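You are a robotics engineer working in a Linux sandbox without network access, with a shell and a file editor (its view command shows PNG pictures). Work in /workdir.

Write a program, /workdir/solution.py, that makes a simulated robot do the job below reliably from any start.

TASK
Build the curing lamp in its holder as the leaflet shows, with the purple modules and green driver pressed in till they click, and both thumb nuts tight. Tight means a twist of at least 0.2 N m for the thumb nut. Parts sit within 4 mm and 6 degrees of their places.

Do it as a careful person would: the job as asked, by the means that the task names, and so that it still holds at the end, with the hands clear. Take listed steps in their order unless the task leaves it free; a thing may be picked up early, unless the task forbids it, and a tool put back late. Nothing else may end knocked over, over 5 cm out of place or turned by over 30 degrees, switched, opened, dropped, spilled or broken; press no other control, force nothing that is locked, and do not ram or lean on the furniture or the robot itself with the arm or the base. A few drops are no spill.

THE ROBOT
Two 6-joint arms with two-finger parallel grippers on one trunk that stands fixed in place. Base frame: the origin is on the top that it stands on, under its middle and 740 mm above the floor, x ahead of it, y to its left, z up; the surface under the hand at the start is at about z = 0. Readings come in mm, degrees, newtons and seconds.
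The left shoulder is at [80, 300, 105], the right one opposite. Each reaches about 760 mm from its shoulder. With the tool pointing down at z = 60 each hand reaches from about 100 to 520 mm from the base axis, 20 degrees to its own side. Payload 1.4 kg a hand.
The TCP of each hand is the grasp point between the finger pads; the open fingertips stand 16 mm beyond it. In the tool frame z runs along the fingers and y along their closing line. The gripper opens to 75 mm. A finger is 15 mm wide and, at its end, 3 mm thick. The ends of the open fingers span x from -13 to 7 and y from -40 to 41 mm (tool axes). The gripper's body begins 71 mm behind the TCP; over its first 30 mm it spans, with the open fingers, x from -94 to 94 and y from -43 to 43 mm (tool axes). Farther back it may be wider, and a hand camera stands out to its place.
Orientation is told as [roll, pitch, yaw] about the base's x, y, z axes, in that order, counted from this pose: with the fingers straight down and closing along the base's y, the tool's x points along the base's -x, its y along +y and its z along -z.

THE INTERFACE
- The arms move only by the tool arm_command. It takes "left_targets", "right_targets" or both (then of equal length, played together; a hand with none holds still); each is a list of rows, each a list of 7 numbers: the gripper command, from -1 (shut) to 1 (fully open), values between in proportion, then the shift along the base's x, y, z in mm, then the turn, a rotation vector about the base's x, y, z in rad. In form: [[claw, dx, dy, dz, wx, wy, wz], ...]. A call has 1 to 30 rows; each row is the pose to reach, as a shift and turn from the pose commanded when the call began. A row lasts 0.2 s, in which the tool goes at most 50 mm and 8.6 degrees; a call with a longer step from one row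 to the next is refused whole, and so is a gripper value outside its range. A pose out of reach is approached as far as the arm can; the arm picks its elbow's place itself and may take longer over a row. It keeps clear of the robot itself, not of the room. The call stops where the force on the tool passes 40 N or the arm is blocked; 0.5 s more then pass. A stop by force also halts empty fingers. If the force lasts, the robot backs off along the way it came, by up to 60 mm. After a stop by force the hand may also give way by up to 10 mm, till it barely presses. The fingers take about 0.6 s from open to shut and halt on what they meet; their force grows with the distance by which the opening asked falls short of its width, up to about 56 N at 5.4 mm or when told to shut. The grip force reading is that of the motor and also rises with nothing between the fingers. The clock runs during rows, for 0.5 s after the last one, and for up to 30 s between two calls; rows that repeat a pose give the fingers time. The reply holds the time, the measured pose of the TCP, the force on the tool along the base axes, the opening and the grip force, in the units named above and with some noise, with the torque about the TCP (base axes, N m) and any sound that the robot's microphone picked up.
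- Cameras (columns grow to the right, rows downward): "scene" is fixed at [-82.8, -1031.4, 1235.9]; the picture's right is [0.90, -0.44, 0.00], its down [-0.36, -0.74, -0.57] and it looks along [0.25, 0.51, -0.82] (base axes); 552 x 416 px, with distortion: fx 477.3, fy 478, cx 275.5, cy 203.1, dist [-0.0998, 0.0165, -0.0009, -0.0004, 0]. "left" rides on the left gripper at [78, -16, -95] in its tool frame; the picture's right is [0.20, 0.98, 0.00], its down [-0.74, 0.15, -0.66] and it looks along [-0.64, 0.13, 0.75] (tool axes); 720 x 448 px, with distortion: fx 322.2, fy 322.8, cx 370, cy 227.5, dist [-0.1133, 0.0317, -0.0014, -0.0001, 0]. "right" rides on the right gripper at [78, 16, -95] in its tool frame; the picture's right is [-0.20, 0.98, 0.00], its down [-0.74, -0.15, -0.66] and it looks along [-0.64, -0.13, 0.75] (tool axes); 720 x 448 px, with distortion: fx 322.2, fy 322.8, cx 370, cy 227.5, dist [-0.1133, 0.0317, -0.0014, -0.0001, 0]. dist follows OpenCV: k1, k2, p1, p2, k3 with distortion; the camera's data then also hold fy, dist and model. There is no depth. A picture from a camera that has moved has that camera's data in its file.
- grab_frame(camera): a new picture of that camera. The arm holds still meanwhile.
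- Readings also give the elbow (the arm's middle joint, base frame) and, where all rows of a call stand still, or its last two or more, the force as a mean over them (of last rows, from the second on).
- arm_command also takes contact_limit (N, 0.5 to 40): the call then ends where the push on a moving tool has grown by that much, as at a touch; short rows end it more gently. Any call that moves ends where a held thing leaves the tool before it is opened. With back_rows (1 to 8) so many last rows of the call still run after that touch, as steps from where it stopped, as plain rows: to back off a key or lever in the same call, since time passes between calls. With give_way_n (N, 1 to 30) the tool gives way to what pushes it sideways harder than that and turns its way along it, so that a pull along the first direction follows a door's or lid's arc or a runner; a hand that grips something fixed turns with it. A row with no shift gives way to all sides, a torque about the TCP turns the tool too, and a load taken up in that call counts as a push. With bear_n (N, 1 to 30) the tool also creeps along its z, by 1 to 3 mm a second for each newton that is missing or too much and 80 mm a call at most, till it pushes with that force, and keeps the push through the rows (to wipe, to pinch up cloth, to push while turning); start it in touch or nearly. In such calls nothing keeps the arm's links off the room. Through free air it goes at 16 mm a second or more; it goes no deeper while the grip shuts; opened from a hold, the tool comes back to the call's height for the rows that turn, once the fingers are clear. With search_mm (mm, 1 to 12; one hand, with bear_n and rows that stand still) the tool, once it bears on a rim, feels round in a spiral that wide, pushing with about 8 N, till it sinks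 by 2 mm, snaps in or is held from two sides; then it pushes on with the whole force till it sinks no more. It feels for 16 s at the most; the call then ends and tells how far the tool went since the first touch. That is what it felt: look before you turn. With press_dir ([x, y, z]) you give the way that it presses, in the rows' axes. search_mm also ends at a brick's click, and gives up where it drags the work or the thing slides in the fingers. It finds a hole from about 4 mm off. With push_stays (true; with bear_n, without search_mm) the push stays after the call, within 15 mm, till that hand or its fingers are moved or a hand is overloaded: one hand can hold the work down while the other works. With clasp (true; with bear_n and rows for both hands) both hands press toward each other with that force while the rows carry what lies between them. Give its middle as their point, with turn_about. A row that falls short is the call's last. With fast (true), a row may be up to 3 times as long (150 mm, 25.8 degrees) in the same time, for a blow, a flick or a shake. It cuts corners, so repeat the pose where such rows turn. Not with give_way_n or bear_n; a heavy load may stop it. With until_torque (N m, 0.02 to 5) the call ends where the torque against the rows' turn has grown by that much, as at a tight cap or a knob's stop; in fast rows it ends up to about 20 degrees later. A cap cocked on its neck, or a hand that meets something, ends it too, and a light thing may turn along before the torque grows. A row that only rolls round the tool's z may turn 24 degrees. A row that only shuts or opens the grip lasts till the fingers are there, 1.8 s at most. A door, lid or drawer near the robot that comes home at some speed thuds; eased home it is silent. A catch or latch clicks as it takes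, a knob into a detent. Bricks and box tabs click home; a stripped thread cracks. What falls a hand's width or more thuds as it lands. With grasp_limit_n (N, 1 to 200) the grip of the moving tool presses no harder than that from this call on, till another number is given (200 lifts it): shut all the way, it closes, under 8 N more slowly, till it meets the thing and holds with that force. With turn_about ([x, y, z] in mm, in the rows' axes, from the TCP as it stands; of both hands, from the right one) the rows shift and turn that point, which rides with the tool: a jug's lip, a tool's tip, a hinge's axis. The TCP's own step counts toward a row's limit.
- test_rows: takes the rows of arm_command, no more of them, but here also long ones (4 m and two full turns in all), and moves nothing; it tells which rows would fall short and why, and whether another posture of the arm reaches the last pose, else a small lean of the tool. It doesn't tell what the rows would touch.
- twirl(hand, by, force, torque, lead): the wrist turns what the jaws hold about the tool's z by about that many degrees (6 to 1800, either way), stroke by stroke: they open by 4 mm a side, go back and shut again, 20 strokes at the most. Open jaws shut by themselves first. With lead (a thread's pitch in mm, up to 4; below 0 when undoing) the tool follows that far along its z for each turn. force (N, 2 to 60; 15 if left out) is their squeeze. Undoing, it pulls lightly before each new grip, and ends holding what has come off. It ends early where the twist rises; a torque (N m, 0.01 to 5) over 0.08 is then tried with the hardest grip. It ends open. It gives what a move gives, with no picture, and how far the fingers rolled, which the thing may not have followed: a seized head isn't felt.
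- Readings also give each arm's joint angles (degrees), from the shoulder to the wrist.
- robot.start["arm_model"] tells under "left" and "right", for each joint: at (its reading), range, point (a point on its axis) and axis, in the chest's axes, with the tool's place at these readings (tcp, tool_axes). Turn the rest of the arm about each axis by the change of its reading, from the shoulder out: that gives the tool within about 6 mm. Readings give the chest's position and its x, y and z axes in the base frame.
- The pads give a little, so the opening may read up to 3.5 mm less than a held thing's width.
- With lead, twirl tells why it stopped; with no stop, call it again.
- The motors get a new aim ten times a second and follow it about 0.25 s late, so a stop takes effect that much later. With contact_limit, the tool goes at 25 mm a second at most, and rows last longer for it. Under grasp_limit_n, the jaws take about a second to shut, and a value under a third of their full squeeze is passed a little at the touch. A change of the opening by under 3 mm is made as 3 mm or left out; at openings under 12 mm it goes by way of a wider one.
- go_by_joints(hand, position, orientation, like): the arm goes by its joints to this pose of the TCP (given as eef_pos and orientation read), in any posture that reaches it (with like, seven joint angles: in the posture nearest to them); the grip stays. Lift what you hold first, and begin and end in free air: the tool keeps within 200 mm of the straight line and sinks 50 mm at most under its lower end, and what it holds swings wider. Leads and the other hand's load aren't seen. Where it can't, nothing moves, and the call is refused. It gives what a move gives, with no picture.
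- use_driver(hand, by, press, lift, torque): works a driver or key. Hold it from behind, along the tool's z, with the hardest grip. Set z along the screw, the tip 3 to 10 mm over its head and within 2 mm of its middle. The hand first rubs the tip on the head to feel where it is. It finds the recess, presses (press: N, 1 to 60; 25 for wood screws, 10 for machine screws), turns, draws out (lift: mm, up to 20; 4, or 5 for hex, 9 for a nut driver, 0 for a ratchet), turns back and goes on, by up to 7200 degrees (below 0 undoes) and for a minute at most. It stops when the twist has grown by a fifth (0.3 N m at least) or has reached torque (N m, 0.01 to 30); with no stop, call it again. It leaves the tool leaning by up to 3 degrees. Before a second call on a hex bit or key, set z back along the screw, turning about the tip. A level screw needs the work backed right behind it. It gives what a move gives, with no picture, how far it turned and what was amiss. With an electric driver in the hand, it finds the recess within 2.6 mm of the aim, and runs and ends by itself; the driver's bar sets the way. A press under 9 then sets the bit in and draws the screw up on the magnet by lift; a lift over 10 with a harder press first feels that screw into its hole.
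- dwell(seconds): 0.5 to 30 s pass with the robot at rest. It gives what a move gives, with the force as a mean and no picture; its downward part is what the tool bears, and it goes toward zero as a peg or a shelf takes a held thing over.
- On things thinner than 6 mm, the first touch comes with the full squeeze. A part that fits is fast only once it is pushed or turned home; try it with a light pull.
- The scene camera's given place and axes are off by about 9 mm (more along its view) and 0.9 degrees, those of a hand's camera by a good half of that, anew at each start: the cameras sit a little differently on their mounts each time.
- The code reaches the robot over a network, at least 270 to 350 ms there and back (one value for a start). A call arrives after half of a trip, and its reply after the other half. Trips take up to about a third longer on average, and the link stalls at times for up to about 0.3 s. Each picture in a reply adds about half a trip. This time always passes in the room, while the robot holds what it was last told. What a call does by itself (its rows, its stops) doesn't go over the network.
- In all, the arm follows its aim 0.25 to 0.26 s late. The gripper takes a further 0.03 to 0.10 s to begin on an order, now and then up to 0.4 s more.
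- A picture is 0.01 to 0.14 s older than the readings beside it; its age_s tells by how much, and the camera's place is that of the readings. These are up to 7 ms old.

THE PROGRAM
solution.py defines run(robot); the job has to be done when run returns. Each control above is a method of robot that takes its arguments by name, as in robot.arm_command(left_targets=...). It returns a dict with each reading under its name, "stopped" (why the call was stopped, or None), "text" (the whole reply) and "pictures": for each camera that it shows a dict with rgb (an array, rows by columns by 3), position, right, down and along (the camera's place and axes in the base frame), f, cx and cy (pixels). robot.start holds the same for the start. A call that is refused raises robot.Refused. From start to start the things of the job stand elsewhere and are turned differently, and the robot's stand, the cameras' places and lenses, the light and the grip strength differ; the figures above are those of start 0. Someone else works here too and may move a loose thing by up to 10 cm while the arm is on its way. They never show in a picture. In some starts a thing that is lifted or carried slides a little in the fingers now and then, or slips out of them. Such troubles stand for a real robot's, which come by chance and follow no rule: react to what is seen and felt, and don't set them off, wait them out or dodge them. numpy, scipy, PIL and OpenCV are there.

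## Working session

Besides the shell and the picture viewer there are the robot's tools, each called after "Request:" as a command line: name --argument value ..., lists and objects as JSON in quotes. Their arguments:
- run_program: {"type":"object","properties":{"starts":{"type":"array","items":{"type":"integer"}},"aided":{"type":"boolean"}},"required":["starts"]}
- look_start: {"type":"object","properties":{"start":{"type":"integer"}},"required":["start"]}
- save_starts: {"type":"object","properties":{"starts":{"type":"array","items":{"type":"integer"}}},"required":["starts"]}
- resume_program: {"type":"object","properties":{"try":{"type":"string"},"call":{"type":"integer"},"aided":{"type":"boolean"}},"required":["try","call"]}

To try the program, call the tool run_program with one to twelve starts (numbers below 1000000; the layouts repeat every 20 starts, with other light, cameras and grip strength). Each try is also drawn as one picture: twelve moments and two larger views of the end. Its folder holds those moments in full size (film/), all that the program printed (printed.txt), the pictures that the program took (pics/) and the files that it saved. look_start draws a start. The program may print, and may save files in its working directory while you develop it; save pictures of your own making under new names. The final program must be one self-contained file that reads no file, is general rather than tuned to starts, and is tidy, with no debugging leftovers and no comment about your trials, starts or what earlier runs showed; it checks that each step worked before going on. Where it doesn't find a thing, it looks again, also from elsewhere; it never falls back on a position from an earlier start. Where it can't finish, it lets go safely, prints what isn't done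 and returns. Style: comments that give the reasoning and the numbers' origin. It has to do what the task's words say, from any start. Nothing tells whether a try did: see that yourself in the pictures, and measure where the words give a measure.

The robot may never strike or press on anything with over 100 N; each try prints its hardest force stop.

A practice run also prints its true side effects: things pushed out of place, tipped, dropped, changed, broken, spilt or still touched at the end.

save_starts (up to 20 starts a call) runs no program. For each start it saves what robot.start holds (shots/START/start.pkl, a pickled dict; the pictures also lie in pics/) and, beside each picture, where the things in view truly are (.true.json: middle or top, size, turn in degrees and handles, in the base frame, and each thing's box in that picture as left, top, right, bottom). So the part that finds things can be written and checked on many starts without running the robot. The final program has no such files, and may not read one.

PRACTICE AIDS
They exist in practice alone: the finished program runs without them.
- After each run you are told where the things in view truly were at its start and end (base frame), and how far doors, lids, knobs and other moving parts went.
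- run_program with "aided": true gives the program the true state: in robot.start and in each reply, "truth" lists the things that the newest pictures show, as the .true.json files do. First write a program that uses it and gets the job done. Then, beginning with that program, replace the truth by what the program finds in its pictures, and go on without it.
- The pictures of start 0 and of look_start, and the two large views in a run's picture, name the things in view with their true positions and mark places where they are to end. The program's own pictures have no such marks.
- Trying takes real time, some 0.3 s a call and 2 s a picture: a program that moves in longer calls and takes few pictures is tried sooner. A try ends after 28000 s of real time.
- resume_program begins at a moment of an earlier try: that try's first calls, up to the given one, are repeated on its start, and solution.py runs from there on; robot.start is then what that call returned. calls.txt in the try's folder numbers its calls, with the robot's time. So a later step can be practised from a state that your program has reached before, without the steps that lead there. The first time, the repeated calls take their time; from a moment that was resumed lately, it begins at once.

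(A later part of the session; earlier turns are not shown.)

```bash
cd /workdir && ls && wc -l src/* && cat mk.sh && cat base.txt && cat src/a_geom.py src/b_shape.py src/c_parts.py
```

```text
__pycache__
a1.py
ba1.pkl
ba_base.py
base.txt
bun.py
cal1.py
cal2.pkl
cal2.py
cal2_cams.pkl
cal3.py
cal4.py
crop.py
dev.py
edge0.py
fing.pkl
fing.py
fing2.py
kcal0.py
kin0.py
lag1.py
layouts.json
mk.sh
mont.py
pics
pv.py
runs
shapes_dev.py
shots
show.py
solution.py
src
start0
t1.py
t2.py
t3.py
t4.py
t5.py
t_link.py
v
vis0.py
   83 src/a_geom.py
  142 src/b_shape.py
  138 src/c_parts.py
  146 src/d_picture.py
   25 src/e1.py
   47 src/e2.py
   59 src/e_arm.py
  165 src/e_arm2.py
   32 src/explib.py
  170 src/f_view.py
  101 src/g_plan.py
   31 src/kin0.py
   38 src/x1.py
   12 src/x2.py
   96 src/x3.py
   27 src/xlib.py
 1312 total
#!/bin/bash
cd /workdir/src; cat "$@" > ../solution.py; cd ..; python -m py_compile solution.py
a_geom.py b_shape.py c_parts.py d_picture.py e_arm.py e_arm2.py f_view.py g_plan.py
from functools import cached_property, lru_cache
from itertools import permutations

import cv2
import numpy as np
from scipy.spatial import ConvexHull
from scipy.spatial.transform import Rotation

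# ---------------------------------------------------------------------------
# Rigid frames (4 x 4 matrices, millimetres)
# ---------------------------------------------------------------------------

X, Y, Z = np.eye(3)
DEG = np.pi / 180


def turn(vector):
    """Rotation matrix of a rotation vector in rad."""
    return cv2.Rodrigues(np.asarray(vector, float))[0]


def turn_vector(rotation):
    return Rotation.from_matrix(rotation).as_rotvec()


def frame(place=(0, 0, 0), rotation=np.eye(3)):
    pose = np.eye(4)
    pose[:3, :3], pose[:3, 3] = rotation, place
    return pose


def upright(place, yaw=0.0):
    return frame(place, turn(Z * yaw * DEG))


def inverse(pose):
    return frame(-pose[:3, :3].T @ pose[:3, 3], pose[:3, :3].T)


def apply(pose, points):
    return np.asarray(points, float) @ pose[:3, :3].T + pose[:3, 3]


def nudge(step):
    """Frame of a small step: three shifts in mm and three turns in degrees."""
    return frame(step[:3], turn(np.asarray(step[3:], float) * DEG))


def step_of(pose):
    return np.r_[pose[:3, 3], turn_vector(pose[:3, :3]) / DEG]


def carry(pose):
    """Matrix that takes a small step in the pose's own axes to the same step in its parent's."""
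    rotation = pose[:3, :3]
    lever = np.cross(pose[:3, 3], rotation.T).T * DEG
    return np.block([[rotation, lever], [np.zeros((3, 3)), rotation]])


def shifted(pose, shift):
    return frame(pose[:3, 3] + shift, pose[:3, :3])


def yaw_of(pose):
    return np.arctan2(pose[1, 0] - pose[0, 1], pose[0, 0] + pose[1, 1]) / DEG


def tilt_of(pose):
    return np.arccos(np.clip(pose[2, 2], -1, 1)) / DEG


def wrap(angle, period=360):
    return (angle + period / 2) % period - period / 2


def unit(vector):
    return vector / (np.linalg.norm(vector, axis=-1, keepdims=True) + 1e-12)


def dot(a, b):
    return np.sum(a * b, axis=-1)


# ---------------------------------------------------------------------------
# Shapes: what a thing fills, and the edges by which a camera knows it
# ---------------------------------------------------------------------------

# Colour weights (red, green, blue). An edge names the weights whose sum rises
# as one steps over it, out of the thing or the mark.
DARK = np.array([1, 1, 1]) / 3
BRIGHT = -DARK
GOLD = np.array([-0.5, -0.3, 0.8])
ORANGE = np.array([-0.8, 0.0, 0.8])
PURPLE = np.array([-0.5, 1.0, -0.5])
GREEN = np.array([0.6, -1.0, 0.4])
ON_BLUE = np.array([-0.8, 0.0, 0.8])
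PALE = np.array([0.0, -0.2, -0.8])
ANY = np.zeros(3)  # a step of either sign and any colour


class Shape:
    """Convex solids and sample points on edges, in the thing's own frame.

    A sample has a place, a tangent, an outward direction, the normals of the
    two faces that meet there, and colour weights. It shows as an outline where
    just one of the faces is turned to the eye. A mark on a face gives that
    face's normal and a zero vector, so the same rule serves for both.
    """

    def __init__(self, spacing=4.0, one_colour=True):
        self.spacing, self.one_colour = spacing, one_colour
        self.samples = np.zeros((0, 6, 3))
        self.solids = []
        self.corners = []
        self.rollers = []

    def add(self, *fields):
        self.samples = np.concatenate([self.samples, np.stack(np.broadcast_arrays(*fields), 1)])

    def line(self, start, end, face, other, colour, out=None):
        start, end = np.array(start, float), np.array(end, float)
        length = np.linalg.norm(end - start)
        count = max(2, int(length / self.spacing))
        margin = min(0.3, 1.5 / length)  # corners are blurred in a picture
        along = np.linspace(margin, 1 - margin, count)[:, None]
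        out = face + other if out is None else out
        self.add(start + along * (end - start), (end - start) / length, out, face, other, colour)

    def circle(self, middle, radius, colour, face=Z, hollow=False, mark=False):
        """The edge between a flat face and a round wall, or a round mark."""
        count = max(12, int(2 * np.pi * radius / self.spacing))
        angle = np.arange(count)[:, None] * 2 * np.pi / count
        first = Z if abs(face[2]) < 0.5 else Y
        radial = np.cos(angle) * np.cross(first, face) + np.sin(angle) * first
        wall = -radial if hollow else radial
        self.add(middle + radius * radial, np.cross(face, radial), wall if mark else wall + face,
                 face, 0 * wall if mark else wall, colour)

    def rectangle(self, middle, half, colour, face=Z, hollow=False, mark=False):
        """The same for a level rectangle."""
        for out, across in ((X, Y), (-X, Y), (Y, X), (-Y, X)):
            centre = middle + out * (np.abs(out[:2]) @ half)
            reach = across * (across[:2] @ half)
            wall = -out if hollow else out
            self.line(centre - reach, centre + reach, face, 0 * wall if mark else wall, colour,
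                      wall if mark else None)

    def fill(self, corners, colour=None):
        """Adds the convex hull of the corners as a solid, and with a colour its edges too."""
        corners = np.array(corners, float)
        hull = ConvexHull(corners)
        planes = hull.equations
        self.solids.append(planes[np.unique(planes.round(4) + 0.0, axis=0, return_index=True)[1]])
        self.corners.append(corners)
        if colour is None:
            return
        for face, neighbours in enumerate(hull.neighbors):
            for opposite, other in enumerate(neighbours):
                if other > face and planes[face, :3] @ planes[other, :3] < 0.9999:
                    start, end = corners[np.sort(np.delete(hull.simplices[face], opposite))]
                    self.line(start, end, planes[face, :3], planes[other, :3], colour)

    def box(self, low, high, colour=None):
        self.fill([np.where(pick, high, low) for pick in np.ndindex(2, 2, 2)], colour)

    def roller(self, start, end, radius, colour=None, ends=True, solid=True):
        """A cylinder. Where its sides show depends on the eye, so they are kept apart."""
        start, end = np.array(start, float), np.array(end, float)
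        axis = unit(end - start)
        if solid:
            angle = np.arange(12)[:, None] * np.pi / 6
            first = Z if abs(axis[2]) < 0.5 else Y
            ring = radius * (np.cos(angle) * np.cross(first, axis) + np.sin(angle) * first)
            self.fill(np.r_[start + ring, end + ring])
        if colour is not None:
            self.rollers.append((start, end, radius, colour))
            if ends:
                self.circle(start, radius, colour, -axis)
                self.circle(end, radius, colour, axis)

    def seen_from(self, eye):
        """Samples that show from this eye: places, tangents, outward directions, colours."""
        sides = Shape(self.spacing)
        for start, end, radius, colour in self.rollers:
            axis = unit(end - start)
            across = eye - start - axis * dot(eye - start, axis)
            share = min(radius / np.linalg.norm(across), 1.0)
            toward = unit(across)
            for sign in (-1, 1):
                out = share * toward + sign * np.sqrt(1 - share ** 2) * np.cross(axis, toward)
                sides.line(start + radius * out, end + radius * out, toward, -toward, colour, out)
        place, tangent, out, face, other, colour = np.concatenate([self.samples, sides.samples]).transpose(1, 0, 2)
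        keep = (dot(face, eye - place) > 0) != (dot(other, eye - place) > 0)
        place, tangent, out, face, other, colour = (a[keep] for a in (place, tangent, out, face, other, colour))
        # A mark only needs a free view. On a thing of one colour an outline also
        # needs something else behind it, or it has no contrast.
        mark = ~other.any(axis=1) | (not self.one_colour)
        beside = unit(np.cross(tangent, eye - place))
        beside *= np.sign(dot(beside, out))[:, None]
        probe = np.where(mark[:, None], place + 0.5 * unit(eye - place), place + beside)
        keep = ~self.blocks(eye, probe, np.where(mark, 1.0, 9.0))
        return place[keep], tangent[keep], beside[keep], colour[keep]

    def blocks(self, eye, points, reach=1.0, margin=0.0):
        """Whether the line of sight to each point (reach: how far along it) meets a solid."""
        hidden = np.zeros(len(points), bool)
        for planes in self.solids:
            room = margin - planes[:, :3] @ eye - planes[:, 3]
            rate = (points - eye) @ planes[:, :3].T
            cross = room / np.where(np.abs(rate) < 1e-9, 1e-9, rate)
            enter = np.where(rate <= -1e-9, cross, 0).max(axis=1, initial=0)
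            leave = np.where(rate > -1e-9, cross, np.inf).min(axis=1)
            hidden |= enter < np.minimum(leave, reach)
        return hidden

    @cached_property
    def points(self):
        """Corners and points on edges, for checks of clearance."""
        return np.concatenate(self.corners + [self.samples[:, 0]])

    def distance(self, points):
        """Distance of points from the solids; below zero inside, and never too large."""
        return np.min([(points @ planes[:, :3].T + planes[:, 3]).max(axis=-1) for planes in self.solids], axis=0)


# ---------------------------------------------------------------------------
# The lamp, its parts and the hand. Sizes are measured from the hand cameras'
# pictures. A part's origin is the middle of its foot, with y along its length.
# ---------------------------------------------------------------------------

DECK = 45.7                     # top of the finned base above the table
TRAY_FLOOR = 4.0
MIDDLE = 25.0                   # middle socket, from the middle of the base
SOCKETS = (MIDDLE - 40, MIDDLE, MIDDLE + 40)
STUDS = (MIDDLE - 78, MIDDLE + 78)
STUD_TOP = 113.0
DRIVER_SOCKET = -100.0


def at(x, y, z):
    return np.array([x, y, z], float)


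def lamp_shape(holder):
    shape = Shape(3, one_colour=False)
    shape.box((-27.3, -124, 5), (27.3, 124, DECK - 0.1))
    shape.box((-44.5, -159.5, 0.3), (44.5, 159.5, 5))
    for y in SOCKETS:
        middle = at(0, y, DECK)
        for radius, hollow in ((7.83, False), (4.76, True)):
            shape.circle(middle + 0.2 * Z, radius, GOLD, hollow=hollow, mark=True)
        for radius, hollow in ((15.96, False), (12.75, True)):
            shape.circle(middle, radius, DARK, -Z, hollow)
            shape.circle(middle + 3.5 * Z, radius, DARK, Z, hollow)
    middle = at(0, DRIVER_SOCKET, DECK)
    for half, hollow in (((25.67, 16.5), False), ((22.85, 14.03), True)):
        shape.rectangle(middle, np.array(half), DARK, -Z, hollow)
        shape.rectangle(middle + 4.6 * Z, np.array(half), DARK, Z, hollow)
    for x in (-10.5, 10.5):
        shape.rectangle(middle + at(x, 0, 0.2), np.array([2.42, 6.9]), GOLD, mark=True)
    for y in STUDS:
        shape.roller((0, y, DECK), (0, y, STUD_TOP), 2.95, ANY, ends=False)
        shape.circle(at(0, y, STUD_TOP), 2.6, ANY)
    if holder:
        shape.spacing = 6
        shape.rectangle(5.4 * Z, np.array([45.0, 159.85]), ON_BLUE)
        shape.rectangle(0 * Z, np.array([45.0, 159.85]), ON_BLUE, -Z)
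    return shape


def module_shape():
    shape = Shape(2)
    shape.roller(0.8 * Z, 13.1 * Z, 11.81, PURPLE)  # the outline lies on the chamfers
    shape.circle(13.9 * Z, 8.53, BRIGHT, mark=True)
    return shape


def reflector_shape():
    shape = Shape(2)
    shape.roller(0 * Z, 27.8 * Z, 16.5, ANY, ends=False)
    shape.circle(-0.4 * Z, 16.5, ANY, -Z)
    for radius in (16.5, 14.9):
        shape.circle(27.85 * Z, radius, ANY, mark=True)
    return shape


def nut_shape():
    shape = Shape(2)
    shape.roller(0 * Z, 6.2 * Z, 7.0)
    shape.roller(6.2 * Z, 15.45 * Z, 13.0, GOLD)
    shape.circle(15.5 * Z, 3.4, DARK, mark=True)
    return shape


def driver_shape():
    shape = Shape(2.5)
    shape.box((-21.6, -12.6, 0.7), (21.6, 12.6, 35.65), GREEN)  # the outline lies on the rounded edges
    for slot in range(-3, 4):
        shape.rectangle(at(5 * slot, 0, 36.2), np.array([1.0, 9.0]), DARK, mark=True)
    return shape


def housing_shape():
    shape = Shape(3)
    for side in (-1, 1):
        shape.box((-24.95, side * 68.2, 0), (24.95, side * 91.9, 56), DARK)
        shape.box((-24.95, side * 61.15, 0), (24.95, side * 68.2, 37.25), DARK)
        shape.box((side * 20, -61.15, 0), (side * 24.95, 61.15, 35.3), DARK)
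        for cheek in (-1, 1):
            shape.box((cheek * 10.8, side * 61.15, 37.25), (cheek * 24.95, side * 68.2, 56), DARK)
        shape.circle(at(0, side * 78, 56), 3.96, DARK, mark=True)
    return shape


def hood_shape():
    shape = Shape(3)
    for side in (-1, 1):
        shape.box((-24.9, side * 58, 19.45), (24.9, side * 91.9, 23.85), ORANGE)
        shape.box((side * 12, -58, 19.45), (side * 24.9, 58, 23.85), ORANGE)
        shape.box((side * 20.8, -59.2, 0), (side * 25, 59.2, 19.45), ORANGE)
        shape.circle(at(0, side * 78, 23.85), 3.86, DARK, mark=True)
    return shape


def lens_shape():
    shape = Shape(2)
    shape.roller((0, -66.7, 10), (0, 66.7, 10), 9.86, PALE)
    return shape


def finger_shape(opening):
    """Both fingers in the tool's frame: wedges whose side toward the camera is upright."""
    shape = Shape(1.5)
    # Cross sections: z, the two ends in x, and the two faces in y beyond half the opening.
    sections = ((15.95, (6.2, -5.7), (-0.1, 2.8)), (-10.7, (6.2, -29.1), (0.7, 7.55)),
                (-48.0, (6.2, -62.3), (3.25, 23.1)))
    for side in (-1, 1):
        corners = [[(x, side * (opening / 2 + y), z) for x in xs for y in ys] for z, xs, ys in sections]
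        shape.fill(corners[0] + corners[1], DARK)
        shape.fill(corners[1] + corners[2], DARK)
    x, _, z = shape.samples[:, 0].T
    shape.samples = shape.samples[(z > -47) & (x > -42) & (np.abs(z + 10.7) > 0.01)]  # the rest is hidden
    return shape


@lru_cache(maxsize=None)
def hand_shape(opening):
    """The fingers with their slides, the gripper's body and the wrist."""
    shape = finger_shape(opening)
    for side in (-1, 1):
        shape.box((-72, side * opening / 2, -47), (8, side * (opening / 2 + 27), -62))
    shape.box((-94, -66, -60), (10, 66, -110))
    shape.box((-94, -50, -110), (10, 50, -270))
    return shape


def camera_shape():
    shape = Shape()
    shape.fill([(x, y, z) for x, z in ((10, -110), (62, -105), (95, -79), (110, -98), (77, -135), (10, -150))
                for y in (-42, 42)])
    return shape
```

```bash
cd /workdir && cat src/d_picture.py src/e_arm.py
```

```text
# ---------------------------------------------------------------------------
# Pictures, and fitting a shape to one
# ---------------------------------------------------------------------------

def sample(image, pixels, method=cv2.INTER_LINEAR):
    return cv2.remap(image, pixels.astype(np.float32), None, method, borderMode=cv2.BORDER_REPLICATE)


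def weigh(step, colour):
    return np.where(colour.any(axis=-1), dot(step, colour), np.sqrt((step ** 2).mean(axis=-1)))


def lattice(spans, pitches):
    """All points of a grid round zero."""
    lines = [pitch * np.arange(-round(span / pitch), round(span / pitch) + 1) for span, pitch in zip(spans, pitches)]
    return np.stack(np.meshgrid(*lines), axis=-1).reshape(-1, len(lines))


class Picture:
    """A picture with its lens. Points are given in the camera's own frame."""

    def __init__(self, data):
        self.rgb = data['rgb'].astype(np.float32)
        # Differences of logarithms hold in any brightness and colour cast; 10 levels calm the grain.
        self.tone = np.log(cv2.GaussianBlur(self.rgb, (0, 0), 0.8) + 10)
        self.size = np.array(self.rgb.shape[1::-1])
        self.focal = np.array([data['f'], data.get('fy', data['f'])])
        self.centre = np.array([data['cx'], data['cy']])
        self.lens = data.get('dist', np.zeros(5))
        axes = np.array([data['right'], data['down'], data['along']]).T
        self.told = frame(data['position'], Rotation.from_matrix(axes).as_matrix())

    def bend(self, flat):
        k1, k2, p1, p2, k3 = self.lens
        x, y = flat[..., 0], flat[..., 1]
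        r2 = np.minimum(x * x + y * y, 3.0)  # the polynomial only holds inside the picture
        gain = 1 + r2 * (k1 + r2 * (k2 + r2 * k3))
        return np.stack([x * gain + 2 * p1 * x * y + p2 * (r2 + 2 * x * x),
                         y * gain + 2 * p2 * x * y + p1 * (r2 + 2 * y * y)], axis=-1)

    def pixels(self, points):
        flat = np.clip(points[..., :2] / np.maximum(points[..., 2:], 1e-3), -9, 9)
        return self.bend(flat) * self.focal + self.centre

    def rays(self, pixels):
        bent = (np.asarray(pixels, float) - self.centre) / self.focal
        flat = bent.copy()
        for _ in range(10):
            flat += bent - self.bend(flat)
        return np.concatenate([flat, np.ones_like(flat[..., :1])], axis=-1)

    def inside(self, pixels, border=4):
        return np.all((pixels > border) & (pixels < self.size - 1 - border), axis=-1)

    def outline(self, shape, pose, covers):
        """The shape's samples that this picture should show, with pixels and normals.

        covers lists (shape, pose) of what may stand in the way, in the camera's frame too.
        """
        place, tangent, out, colour = shape.seen_from(inverse(pose)[:3, 3])
        points = apply(pose, place)
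        pixels = self.pixels(points)
        keep = self.inside(pixels) & (points[:, 2] > 15)
        for cover, where in covers:
            back = inverse(where)
            keep[keep] = ~cover.blocks(back[:3, 3], apply(back, points[keep]), margin=1.0)
        place, tangent, out, colour, pixels = (a[keep] for a in (place, tangent, out, colour, pixels))
        along = unit(self.pixels(apply(pose, place + 0.1 * tangent)) - pixels)
        normal = along[:, ::-1] * [-1, 1]
        normal *= np.sign(dot(normal, self.pixels(apply(pose, place + 0.1 * out)) - pixels))[:, None]
        return place, pixels, normal, colour

    def find_edges(self, pixels, normal, colour, reach):
        """Offset along each normal of the best step of the right colour, and its height."""
        pitch = 0.5
        offsets = np.arange(-reach - 1.5, reach + 1.6, pitch)
        spots = (pixels[:, None, None] + offsets[:, None, None] * normal[:, None, None]
                 + np.array([-1.5, 0, 1.5])[:, None] * (normal[:, ::-1] * [-1, 1])[:, None, None])
        profile = sample(self.rgb, spots.reshape(len(pixels), -1, 2), cv2.INTER_CUBIC)
        profile = profile.reshape(len(pixels), -1, 3, 3).mean(axis=2)
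        rise, offsets = weigh(profile[:, 4:] - profile[:, :-4], colour[:, None]), offsets[2:-2]
        peak = (rise[:, 1:-1] >= rise[:, :-2]) & (rise[:, 1:-1] > rise[:, 2:]) & (rise[:, 1:-1] > 0)
        # The root keeps a strong edge far off from outbidding a fair one close by.
        merit = peak * np.sqrt(np.abs(rise[:, 1:-1])) * np.exp(-0.5 * (offsets[1:-1] / reach) ** 2)
        row, best = np.arange(len(pixels)), merit.argmax(axis=1) + 1
        before, height, after = rise[row, best - 1], rise[row, best], rise[row, best + 1]
        fine = np.clip(0.5 * (before - after) / (before - 2 * height + after - 1e-9), -0.5, 0.5)
        return offsets[best] + pitch * fine, np.where(peak.any(axis=1), height, 0)

    def slide(self, shape, pose, covers, shifts, gap):
        """Tries the shape at each shift; returns the best contrast across its edges and that pose."""
        place, pixels, normal, colour = self.outline(shape, pose, covers)
        some = np.arange(len(place))
        if np.linalg.matrix_rank(shifts) == 1:  # edges that run along the shifts tell nothing
            some = some[np.abs(dot(normal, unit(self.pixels(apply(pose, place) + unit(shifts[0])) - pixels))) > 0.6]
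        if len(some) < 6:
            return -1.0, pose
        some = some[np.linspace(0, len(some) - 1, min(len(some), 90)).astype(int)]
        pixels = self.pixels(apply(pose, place[some]) + shifts[:, None])
        step = sample(self.tone, pixels + gap * normal[some]) - sample(self.tone, pixels - gap * normal[some])
        contrast = np.tanh(weigh(step, colour[some]) / 0.3).mean(axis=1)  # no single edge may outbid the rest
        return contrast.max(), shifted(pose, shifts[contrast.argmax()])


class Fit:
    """A shape's pose in a picture's camera frame, from its edges and what was expected.

    spread gives the standard deviations of the expectation (mm and degrees, in
    the shape's axes). The result holds the pose, the information that the
    edges alone gave (with the step to their own optimum weighted by it), and
    the share of the expected edges that were there.
    """

    MIN_STEP = 4.0  # grey levels; the grain of the cameras stays below this
    NOISE = 1.5     # px a sample; far above its scatter, as neighbours err alike

    def __init__(self, picture, shape, expected, spread, covers=(), reach=6, start=None):
        self.pose = expected if start is None else start
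        self.information, self.pull = np.zeros((6, 6)), np.zeros(6)
        self.share, self.count = 0.0, 0
        prior = np.diag(1 / np.asarray(spread, float) ** 2)
        for span in [r for r in (20, 14, 9, 6, 4, 3) if r <= reach] + [2, 2]:
            place, pixels, normal, colour = picture.outline(shape, self.pose, covers)
            if len(place) < 8:
                self.share, self.count = 0.0, 0
                return
            offset, height = picture.find_edges(pixels, normal, colour, span)
            trust = np.clip(height / self.MIN_STEP - 1, 0, 2) / 2
            goal = pixels + offset[:, None] * normal
            slope = np.stack([dot(picture.pixels(apply(self.pose @ nudge(step), place)) - pixels, normal) / 0.01
                              for step in 0.01 * np.eye(6)], axis=1)
            for scale in (span, span / 2, span / 4, span / 4):
                miss = dot(goal - picture.pixels(apply(self.pose, place)), normal)
                weight = trust / (1 + (miss / scale) ** 2) ** 2 / self.NOISE ** 2
                self.information = slope.T @ (slope * weight[:, None])
                self.pull = slope.T @ (weight * miss)
                step = np.linalg.solve(self.information + prior,
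                                       self.pull - prior @ step_of(inverse(expected) @ self.pose))
                self.pose = self.pose @ nudge(step)
                self.pull -= self.information @ step
        self.found = (trust > 0) & (np.abs(miss) < 1.0)
        self.place, self.goal, self.normal, self.miss, self.trust = place, goal, normal, miss, trust
        self.count = int(self.found.sum())
        self.share = self.count / len(place)


# ---------------------------------------------------------------------------
# The arms
# ---------------------------------------------------------------------------

DOWN = np.diag([-1.0, 1.0, -1.0])  # tool axes with the fingers straight down


class Linkage:
    """An arm's kinematics in closed form: a swivel, three parallel joints and two that cross."""

    STRAIGHT = np.array([0, 0, 90, 90, 90, 0.0])  # upper arm upright, forearm level, tool down
    AXES = (Z, Y, Y, Y, -X, -Z)

    def __init__(self, model, chest):
        real = [i for i, axis in enumerate(model['axis']) if np.any(axis)]
        now, self.limits, points, axes = (np.array(model[key], float)[real] for key in ('at', 'range', 'point', 'axis'))
        pose, places = frame(chest), []
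        for angle, point, axis in zip(self.STRAIGHT - now, points, axes):
            places.append(apply(pose, point))
            pose = pose @ frame(point, turn(unit(axis) * angle * DEG)) @ frame(-point)
        self.foot = places[0]
        wrist = at(places[5][0], self.foot[1], places[4][2])
        self.links = np.diff([0 * Z] + places[:4] + [wrist, wrist], axis=0)
        self.links[1:, 1] = 0
        self.tool = frame(apply(pose, model['tcp']) - wrist, DOWN)

    def frames(self, joints, base=np.eye(4)):
        """The frames of the six joints and, last, of the tool."""
        chain = [base]
        for link, axis, angle in zip(self.links, self.AXES, joints - self.STRAIGHT):
            chain.append(chain[-1] @ frame(link, turn(axis * angle * DEG)))
        return chain[1:] + [chain[-1] @ self.tool]

    def pose(self, joints):
        return self.frames(joints)[-1]

    def solve(self, pose):
        """Joint angles for a tool pose; NaN where the arm is too short."""
        wrist = pose @ inverse(self.tool)
        x, y, z = wrist[:3, 3] - self.foot
        swivel = np.arctan2(y, x)
        rest = turn(-swivel * Z) @ wrist[:3, :3]
        pitch = np.arctan2(rest[0, 2], rest[2, 2])
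        # In the arm's plane a point is x - iz, so that a joint multiplies by exp(i angle).
        shoulder, upper, fore, last = self.links[1:5, 0] - 1j * self.links[1:5, 2]
        span = np.hypot(x, y) - 1j * z - shoulder - last * np.exp(1j * pitch)
        cosine = (abs(span) ** 2 - abs(upper) ** 2 - abs(fore) ** 2) / (2 * abs(upper * fore))
        if abs(cosine) > 1:
            return np.full(6, np.nan)
        elbow = np.arccos(cosine) - np.angle(fore / upper)
        lift = np.angle(span / (upper + fore * np.exp(1j * elbow)))
        return self.STRAIGHT + np.array([swivel, lift, elbow, pitch - lift - elbow, np.arcsin(np.clip(rest[1, 2], -1, 1)),
                                         -np.arctan2(rest[1, 0], rest[1, 1])]) / DEG

    def room(self, joints):
        """Degrees to the nearest joint limit."""
        return np.nan_to_num(np.minimum(joints - self.limits[:, 0], self.limits[:, 1] - joints), nan=-99).min()
```

```bash
cd /workdir && cat src/e_arm2.py src/g_plan.py
```

```text
class Arm:
    """An arm's readings and its moves. Poses are true ones, as far as it is calibrated."""

    # Play between motor and link in degrees, each way. Gravity takes it up in the level joints.
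    PLAY = np.array([0.13, 0, 0, 0, 0.07, 0.04])
    # Degrees by which friction makes each joint trail its command.
    LAG = np.array([0.22, 0.44, 0.44, 0.3, 0.32, 0.32])
    ROW_MM, ROW_DEG = 40, 7  # inside the limits of a row, 50 mm and 8.6 degrees

    def __init__(self, link, side):
        self.link, self.side = link, side
        start = link.reply
        self.linkage = Linkage(start['arm_model'][side], np.array(start['chest position']))
        self.joints = self.aim = self.linkage.solve(self.told())
        self.errors = np.zeros(18)  # of the arm's foot (6), the joints (6) and the camera's mount (6)
        self.slack = np.zeros(6)    # joint errors of the moment, from the latest picture
        self.seat = inverse(self.told()) @ Picture(start['pictures'][side]).told
        self.opening = self['grip_width']
        self.load = None

    def __getitem__(self, reading):
        return self.link.reply[f'{self.side}_{reading}']

    def told(self):
        return frame(self['eef_pos'], Rotation.from_euler('xyz', self['orientation'], degrees=True).as_matrix() @ DOWN)

    def read(self):
        motors = self.linkage.solve(self.told())
        self.joints = np.clip(self.joints, motors - self.PLAY, motors + self.PLAY)

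    def base(self):
        return frame(self.linkage.foot) @ nudge(self.errors[:6]) @ frame(-self.linkage.foot)

    def mount(self):
        """The camera in the tool's frame."""
        return self.seat @ nudge(self.errors[12:])

    def frames(self, joints, slack):
        return self.linkage.frames(joints + self.errors[6:12] + slack, self.base())

    def pose(self, joints=None):
        return self.frames(self.joints if joints is None else joints, self.slack)[-1]

    def solve(self, pose):
        return self.linkage.solve(inverse(self.base()) @ pose) - self.errors[6:12] - self.slack

    def reaches(self, pose, room=2.0):
        return self.linkage.room(self.solve(pose)) > room

    def send(self, postures, **options):
        """Plays one row for each posture. Returns whether all of them were played out."""
        for first in range(0, len(postures), 30):
            begin = self.linkage.pose(self.aim)
            rows = [[min(self.opening / 37.5 - 1, 1), *(pose[:3, 3] - begin[:3, 3]), *turn_vector(pose[:3, :3] @ begin[:3, :3].T)]
                    for pose in map(self.linkage.pose, postures[first:first + 30])]
            reply = self.link.call('arm_command', **{f'{self.side}_targets': np.round(rows, 5).tolist()}, **options)
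            if reply['stopped'] or 'out of reach' in reply['text']:
                self.aim = self.joints
                return False
            self.aim = postures[first:first + 30][-1]
        return True

    def follow(self, *legs, pace=1.0, **options):
        """Goes along legs of closely spaced postures, easing into and out of each."""
        postures = [self.aim]
        for leg in legs:
            path = np.vstack([postures[-1], leg])
            poses = [self.linkage.pose(joints) for joints in path]
            steps = np.array([step_of(inverse(a) @ b) for a, b in zip(poses, poses[1:])])
            rows = np.maximum(np.linalg.norm(steps[:, :3], axis=1) / self.ROW_MM,
                              np.linalg.norm(steps[:, 3:], axis=1) / self.ROW_DEG) / pace
            marks = np.r_[0, np.cumsum(rows + 1e-9)]
            speed = np.r_[0.5, np.ones(int(marks[-1])), 0.5]
            spots = np.cumsum(speed) / speed.sum() * marks[-1]
            postures += list(np.array([np.interp(spots, marks, column) for column in path.T]).T)
        return self.send(np.array(postures[1:]), **options)

    def line(self, pose):
        """Postures along the straight way from the command to a pose."""
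        begin = self.pose(self.aim)
        step = step_of(inverse(begin) @ pose)
        count = 2 + int(max(np.linalg.norm(step[:3]) / 10, np.linalg.norm(step[3:]) / 2))
        return np.array([self.nearest(begin @ nudge(step * share)) for share in np.linspace(0, 1, count)[1:]])

    def nearest(self, pose):
        """The posture for a pose. Where the wrist can't keep its attitude so far out, the tool leans outward."""
        outward = unit((pose[:3, 3] - self.linkage.foot) * [1, 1, 0])
        low, high = self.linkage.limits.T
        for lean in np.arange(0, 60, 0.5):
            joints = self.solve(frame(pose[:3, 3], turn(np.cross(outward, Z) * lean * DEG) @ pose[:3, :3]))
            if joints[3] < high[3] - 1:
                return np.clip(joints, low + 1, high - 1)
        return self.aim

    def lowest(self, joints):
        """Height of the lowest point of the fingers and their load."""
        points = [16 * Z] if self.load is None else np.r_[[16 * Z], apply(self.load.grip, self.load.shape.points)]
        return apply(self.pose(joints), points)[:, 2].min()

    def rise(self, pose, height):
        """Postures from a pose straight up, till nothing in the hand is below that height."""
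        path = [self.nearest(pose)]
        while self.lowest(path[-1]) < height and len(path) < 30:
            path.append(self.nearest(shifted(pose, 10 * len(path) * Z)))

    def tucked(self, joints):
        """A posture high up and drawn in, in which the arm can swivel over everything on the table."""
        level = self.linkage.solve(hand_at(self.linkage.foot * [1, 1, 0] + at(235, 0, 215), 0, 15))
        return np.r_[joints[0], level[1:5], joints[5]]

    def go(self, pose, pace=1.0, **options):
        return self.follow(self.line(pose), pace=pace, **options)

    def travel(self, pose):
        """Goes up, over and down to a pose; the studs are the tallest things on the way."""
        up, down = self.rise(self.pose(self.aim), STUD_TOP + 20), self.rise(pose, STUD_TOP + 20)[::-1]
        stations = [up[-1], down[0]]
        if abs(up[-1][0] - down[0][0]) > 15:
            stations[1:1] = map(self.tucked, stations)
        over = np.vstack([np.linspace(a, b, 15) for a, b in zip(stations, stations[1:])])
        return self.follow(*[leg for leg in (up, over, down) if len(leg) > 1])

    def creep(self, poses):
        """Plays small steps. Each joint is led by as much as its friction would make it trail."""
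        want = np.array([self.nearest(pose) for pose in poses])
        ahead = np.r_[want[1:], want[-1:]] - np.r_[[self.joints], want[:-1]]
        return self.send(want + self.LAG * np.clip(ahead / 0.1, -1, 1))

    def settle(self, pose, within=0.6, rounds=3):
        """Brings the tool onto a pose close by. A fading tremble frees the joints from their friction."""
        want = self.nearest(pose)
        tremble = (np.linspace(2.2, 0, 9) * (-1) ** np.arange(9))[:, None] * self.LAG * [1, 1, -1, 1, 1, 1]
        for _ in range(rounds):
            if not self.send(want + tremble):
                return False
            if np.linalg.norm(step_of(inverse(self.pose(want)) @ self.pose())) < within:
                break
            self.aim = want - 0.6 * (want - self.joints)  # the command lay elsewhere than was thought
        return True

    def grip(self, opening, **options):
        self.opening = opening
        return self.send(np.array([self.aim] * 2), **options)


class Link:
    """The robot, with its latest reply."""

    def __init__(self, robot):
        self.robot, self.reply = robot, robot.start
        self.arms = [Arm(self, side) for side in ('right', 'left')]

    def call(self, control, **arguments):
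        self.reply = getattr(self.robot, control)(**arguments)
        for arm in self.arms:
            arm.read()
        return self.reply


def hand_at(place, yaw=0.0, lean=0.0):
    """Tool pose: the camera's side faces away from the yaw, and the fingertips lean toward it."""
    return frame(place, turn(Z * yaw * DEG) @ turn(-Y * lean * DEG) @ DOWN)


# ---------------------------------------------------------------------------
# Kinds of part, and the choice of arm and grasp
# ---------------------------------------------------------------------------


class Kind:
    """What the job needs to know of a kind of part.

    size: along x, y and z. tip: height of the fingertips over the foot in a grasp,
    so that they clear what the part goes into. guide: height over its seat at which
    that begins to guide it. grasps: yaws of the hand to the part, none if it is round.
    """

    def __init__(self, name, shape, size, tip, guide, grasps=(), squeeze=200):
        self.name, self.shape, self.size, self.tip, self.guide = name, shape, np.array(size, float), tip, guide
        self.round, self.squeeze = not grasps, squeeze
        self.grasps = grasps or (0,)
        self.turns = range(0, 360, 15 if self.round else 180)  # all look alike


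MODULE = Kind('light module', module_shape(), (24, 24, 14), 8, 3.5)
DRIVER = Kind('driver', driver_shape(), (44, 26, 36), 16, 4.6, (0, 90))
REFLECTOR = Kind('reflector', reflector_shape(), (33, 33, 28), 14, 9.5, squeeze=30)
HOUSING = Kind('housing', housing_shape(), (50, 184, 56), 15, STUD_TOP - DECK, (90,))
LENS = Kind('rod lens', lens_shape(), (20, 135, 20), 4.5, 18.75, (90,))
HOOD = Kind('hood', hood_shape(), (50, 184, 24), 7, 22, (90,))
NUT = Kind('thumb nut', nut_shape(), (26, 26, 16), 7, 7)


class Part:
    """A part that has been seen. grip is its pose in the tool's frame while it is held."""

    def __init__(self, kind, pose):
        self.kind, self.shape, self.pose, self.grip = kind, kind.shape, pose, None


class Grasp:
    """The tool's pose in a part's frame. The hand may lean about the closing line, which adds reach."""

    def __init__(self, kind, yaw, lean):
        self.kind, self.lean = kind, lean
        self.width = kind.size[0 if yaw else 1]
        self.opening = min(self.width + 18, 75)
        # The part's axis passes the middle of the pads' share of it, 10 mm from the tips at most.
        pose = hand_at(0 * Z, yaw, lean)
        pads = apply(pose, (0, 0, 16 - min(kind.size[2] - kind.tip, 20) / 2))
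        self.pose = shifted(pose, at(-pads[0], -pads[1], kind.tip - apply(pose, (6.2, 0, 16))[2]))


def clearance(tool, opening, things):
    """Least distance of the hand and its camera from the things, and from the table."""
    hand, back = hand_shape(opening), inverse(tool)
    least = min(20, apply(tool, CAMERA.points)[:, 2].min() - 20)
    tips = apply(tool, hand.points[hand.points[:, 2] > 0])
    for thing in things:
        points = apply(back @ thing.pose, thing.shape.points)
        points = points[(np.abs(points[:, 0]) < 130) & (np.abs(points[:, 1]) < 90)]
        if len(points):
            least = min(least, hand.distance(points).min(), CAMERA.distance(points).min(),
                        thing.shape.distance(apply(inverse(thing.pose), tips)).min())
    return least


def effort(arm, tool, opening, lift, things):
    """A cost for holding a part in this pose: infinite where the hand can't be, high where it is tight."""
    postures = [arm.solve(shifted(tool, height * Z)) for height in (0, lift)]
    room = min(arm.linkage.room(joints) for joints in postures)
    # Nearer than this to the swivel, the hand or its camera would meet the arm's own foot.
    inner = np.linalg.norm((apply(tool, [(0, 0, 0), (100, 0, -90), (-90, 0, -90)]) - arm.linkage.foot)[:, :2], axis=1)
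    if room < 2 or inner.min() < 90:
        return np.inf
    gap = clearance(tool, opening, things)
    if gap < 1.5:
        return np.inf
    return 30 / gap + 10 / room + 200 / (inner.min() - 80) + abs(postures[0][5]) / 100


def easiest(arm, pose, grasp, opening, lift, things):
    """The best of a part's equivalent poses for this grasp, with its cost."""
    poses = [pose @ upright(0 * Z, yaw) for yaw in grasp.kind.turns]
    costs = [effort(arm, turned @ grasp.pose, opening, lift, things) for turned in poses]
    return min(costs), poses[np.argmin(costs)]


class Transfer:
    """One way to take a part from where it stands to a goal."""

    def __init__(self, arm, grasp, part, goal, guide, things):
        self.arm, self.grasp, self.goal = arm, grasp, None
        self.cost, self.origin = easiest(arm, part.pose, grasp, grasp.opening, 15, things)
        if self.cost < np.inf:
            cost, self.goal = easiest(arm, goal, grasp, grasp.width + 10, guide + 6, things)
            self.cost += cost + (grasp.lean / 8) ** 2


def best_transfer(arms, part, goal, guide, things):
    ways = [Transfer(arm, Grasp(part.kind, yaw, lean), part, goal, guide, things)
            for arm in arms for yaw in part.kind.grasps for lean in range(0, 31, 6)]
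    return min(ways, key=lambda way: way.cost)
```

```bash
cd /workdir && cat src/f_view.py src/xlib.py
```

```text
# ---------------------------------------------------------------------------
# Views from the hand cameras, and the calibration that they give
# ---------------------------------------------------------------------------

LAMP, BASE, CAMERA = lamp_shape(holder=True), lamp_shape(holder=False), camera_shape()


class View:
    """A picture and the arm's state when it was taken."""

    PITCH = 1.5                               # mm a cell in maps of the table
    BENCH = ((40, 560), (-900, 640))          # x and y of all that the hands can reach

    def __init__(self, arm, data):
        self.arm, self.picture = arm, Picture(data)
        self.joints, self.opening = arm.joints, round(arm['grip_width'], 1)
        self.slack = np.zeros(6)

    def camera(self):
        return self.arm.frames(self.joints, self.slack)[-1] @ self.arm.mount()

    def hand_covers(self):
        tool = inverse(self.arm.mount())
        load = self.arm.load
        return [(hand_shape(self.opening), tool)] + ([(load.shape, tool @ load.grip)] if load else [])

    def covers(self, things):
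        back = inverse(self.camera())
        return self.hand_covers() + [(thing.shape, back @ thing.pose) for thing in things]

    @cached_property
    def clear(self):
        """Pixels that the hand and its load leave free."""
        columns, rows = self.picture.size
        rays = self.picture.rays(np.stack(np.meshgrid(np.arange(2, columns, 4), np.arange(2, rows, 4)), axis=-1))
        hidden = np.zeros(rays.shape[:2], bool)
        for shape, pose in self.hand_covers():
            back = inverse(pose)
            hidden |= shape.blocks(back[:3, 3], apply(back, 300 * rays.reshape(-1, 3)), margin=1.5).reshape(hidden.shape)
        return cv2.resize((~hidden).astype(np.float32), (columns, rows), interpolation=cv2.INTER_NEAREST)

    def from_above(self, image, height):
        """The image laid onto a level plane: the map, which of its cells were seen, and their places."""
        x, y = np.meshgrid(*(np.arange(*ends, self.PITCH) for ends in self.BENCH))
        places = np.stack([x, y, np.full(x.shape, height)], axis=-1)
        points = apply(inverse(self.camera()), places)
        pixels = self.picture.pixels(points)
        seen = self.picture.inside(pixels) & (points[..., 2] > 15) & (sample(self.clear, pixels) > 0.5)
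        return sample(image, pixels), seen, places


def mean_over(values, seen, region):
    """Mean of the seen cells in a region round each cell, and the share of it that was seen."""
    region = region.astype(np.float32) / region.sum()
    share = cv2.filter2D(seen.astype(np.float32), -1, region, borderType=cv2.BORDER_CONSTANT)
    return cv2.filter2D(values * seen, -1, region, borderType=cv2.BORDER_CONSTANT) / (share + 1e-4), share


def ring(inner, outer):
    offsets = View.PITCH * np.arange(-int(outer / View.PITCH), int(outer / View.PITCH) + 1)
    radius = np.hypot(*np.meshgrid(offsets, offsets))
    return (radius >= inner) & (radius <= outer)


def peaks(score, least, apart, most):
    """Indices of the highest cells, at least so many mm apart."""
    size = 2 * int(apart / View.PITCH) + 1
    cells = np.argwhere((score > least) & (score == cv2.dilate(score, np.ones((size, size)))))
    return [tuple(cell) for cell in cells[np.argsort(-score[tuple(cells.T)])][:most]]


def find_fingers(view):
    """The tool's frame as the camera sees it, which tells how the camera sits on the hand."""
    shape, pose = finger_shape(view.opening), inverse(view.arm.seat)
    for spans, pitches, gap in (((16, 16, 24), (1.5, 1.5, 4), 5), ((2, 2, 5), (0.5, 0.5, 1), 2.5)):
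        pose = view.picture.slide(shape, pose, [], lattice(spans, pitches), gap)[1]
    return Fit(view.picture, shape, inverse(view.arm.seat), Calibration.MOUNT, start=pose)


def find_lamp(view):
    """The empty base, by the row of three black rings on its bright top. Needs no calibration."""
    tone, seen, places = view.from_above(view.picture.tone.mean(axis=2), DECK + 2)
    (inside, _), (band, share), (outside, _) = (mean_over(tone, seen, ring(*radii))
                                                for radii in ((0, 10), (12.5, 16), (19, 23)))
    score = (np.minimum(inside, outside) - band) * (share > 0.8)
    rings = [places[cell] for cell in peaks(score, 0.3, 15, 12)]
    camera, fits = view.camera(), []
    for first, middle, last in permutations(rings, 3):
        scale = 80 / np.linalg.norm(last - first)
        if 0.8 < scale < 1.25 and np.linalg.norm((first + last) / 2 - middle) < 4:
            # A row that looks too short is farther away than was thought.
            place = camera[:3, 3] + scale * (middle - camera[:3, 3])
            yaw = np.arctan2(*(last - first)[1::-1]) / DEG - 90
            pose = start = inverse(camera) @ upright(place, yaw) @ frame(-at(0, MIDDLE, DECK + 2))
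            for reach in (4, 9):
                fit = Fit(view.picture, LAMP, pose, (15, 15, 15, 4, 4, 4), view.hand_covers(), reach, start)
                start = fit.pose
            fits.append(fit)
    return max(fits, key=lambda fit: fit.share, default=None)


class Calibration:
    """Both arms' errors and the lamp's pose, by least squares over all views of the lamp.

    The readings are some degrees off, mostly through constant errors of the
    joints. The lamp is fixed and its shape is known, so it serves as the gauge.
    """

    # Standard deviations, mm and degrees.
    FOOT = (4, 4, 3, 0.8, 0.8, 0.8)
    JOINTS = (2,) * 6
    MOUNT = (6, 6, 6, 0.4, 0.4, 0.4)
    SLACK = np.array([0.15, 0.08, 0.08, 0.1, 0.12, 0.1])  # what differs from one view to the next
    ON_TABLE = (500, 500, 0.1, 0.02, 0.02, 90)

    def __init__(self, arms):
        self.arms, self.lamp = arms, None
        self.fingers, self.sightings = [], []

    def add_lamp(self, view, fit):
        if self.lamp is None:
            pose = view.camera() @ fit.pose
            self.lamp = upright(pose[:3, 3] * [1, 1, 0], yaw_of(pose))
        self.sightings.append((view.arm, view.joints, fit))
        for _ in range(5):
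            if self.adjust() < 0.3:
                break
        view.slack = view.arm.slack = self.weigh(*self.sightings[-1])[3]

    def add_fingers(self, view, fit):
        self.fingers.append((view.arm, fit))
        for _ in range(3):
            self.adjust()

    def columns(self, arm):
        return 6 + 18 * self.arms.index(arm) + np.arange(18)

    def weigh(self, arm, joints, fit):
        """A sighting's slopes by the unknowns, its information and pull, and the slack it implies."""
        *links, tool = arm.frames(joints, 0)
        camera, back = tool @ arm.mount(), inverse(self.lamp)
        hinges = np.stack([carry(back @ link)[:, 3:] @ axis for link, axis in zip(links, Linkage.AXES)], axis=1)
        slope = np.c_[np.eye(6), -carry(back @ arm.base() @ frame(arm.linkage.foot)), -hinges, -carry(back @ camera)]
        blur = np.linalg.inv(np.eye(6) + fit.information @ (hinges * self.SLACK ** 2) @ hinges.T)
        pull = blur @ (fit.pull - fit.information @ step_of(inverse(camera @ fit.pose) @ self.lamp))
        return slope, blur @ fit.information, pull, -self.SLACK ** 2 * (hinges.T @ pull)

    def adjust(self):
        """One Gauss-Newton step; returns its size."""
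        lamp = np.eye(4) if self.lamp is None else self.lamp
        level = step_of(inverse(upright(lamp[:3, 3] * [1, 1, 0], yaw_of(lamp))) @ lamp)
        weights = 1 / np.array(self.ON_TABLE + (self.FOOT + self.JOINTS + self.MOUNT) * 2) ** 2
        normal, total = np.diag(weights), -weights * np.concatenate([level] + [arm.errors for arm in self.arms])
        terms = []
        for arm, fit in self.fingers:
            pull = fit.pull - fit.information @ step_of(inverse(arm.mount() @ fit.pose))
            terms.append((self.columns(arm)[12:], -carry(arm.mount()), fit.information, pull))
        for arm, joints, fit in self.sightings:
            terms.append((np.r_[:6, self.columns(arm)], *self.weigh(arm, joints, fit)[:3]))
        for columns, slope, information, pull in terms:
            normal[np.ix_(columns, columns)] += slope.T @ information @ slope
            total[columns] += slope.T @ pull
        step = np.linalg.solve(normal, total)
        for arm in self.arms:
            arm.errors = arm.errors + step[self.columns(arm)]
        if self.lamp is not None:
            self.lamp = self.lamp @ nudge(step[:6])
        return np.abs(step).max()



import pickle,io,os,time
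np.set_printoptions(precision=2,suppress=True,linewidth=200)
LOG=[];CALLS=[0];VERB=[0]
class Spy:
    def __init__(s,robot): s.r=robot;s.start=robot.start;s.Refused=robot.Refused;s.truth=robot.start.get('truth')
    def __getattr__(s,n):
        def f(**k):
            t=time.time();r=getattr(s.r,n)(**k);CALLS[0]+=1
            if r.get('truth'): s.truth=r['truth']
            LOG.append(('call',CALLS[0],n,k,{a:b for a,b in r.items() if a!='pictures'},time.time()-t))
            extra=[l for l in r['text'].split('\n') if not l.startswith(('left','right','clock','chest'))]
            if extra and n!='grab_frame' and VERB[0]: print('   ',CALLS[0],n,'|'.join(extra)[:400])
            return r
        return f
def dump(obj,name):
    class P(pickle.Pickler):
        def persistent_id(s,o):
            if isinstance(o,Spy): return 'robot'
            if (isinstance(o,type) or callable(o)) and globals().get(getattr(o,'__name__',''),None) is o and getattr(o,'__module__','')==Spy.__module__: return o.__name__
    P(open(name,'wb')).dump((CALLS[0],obj))
def undump(name,robot):
    class U(pickle.Unpickler):
        def persistent_load(s,p): return robot if p=='robot' else globals()['XX' if p=='X' else p]
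    CALLS[0],obj=U(open(name,'rb')).load();return obj
def finish():
    pickle.dump(LOG,open('log.pkl','wb'))
```

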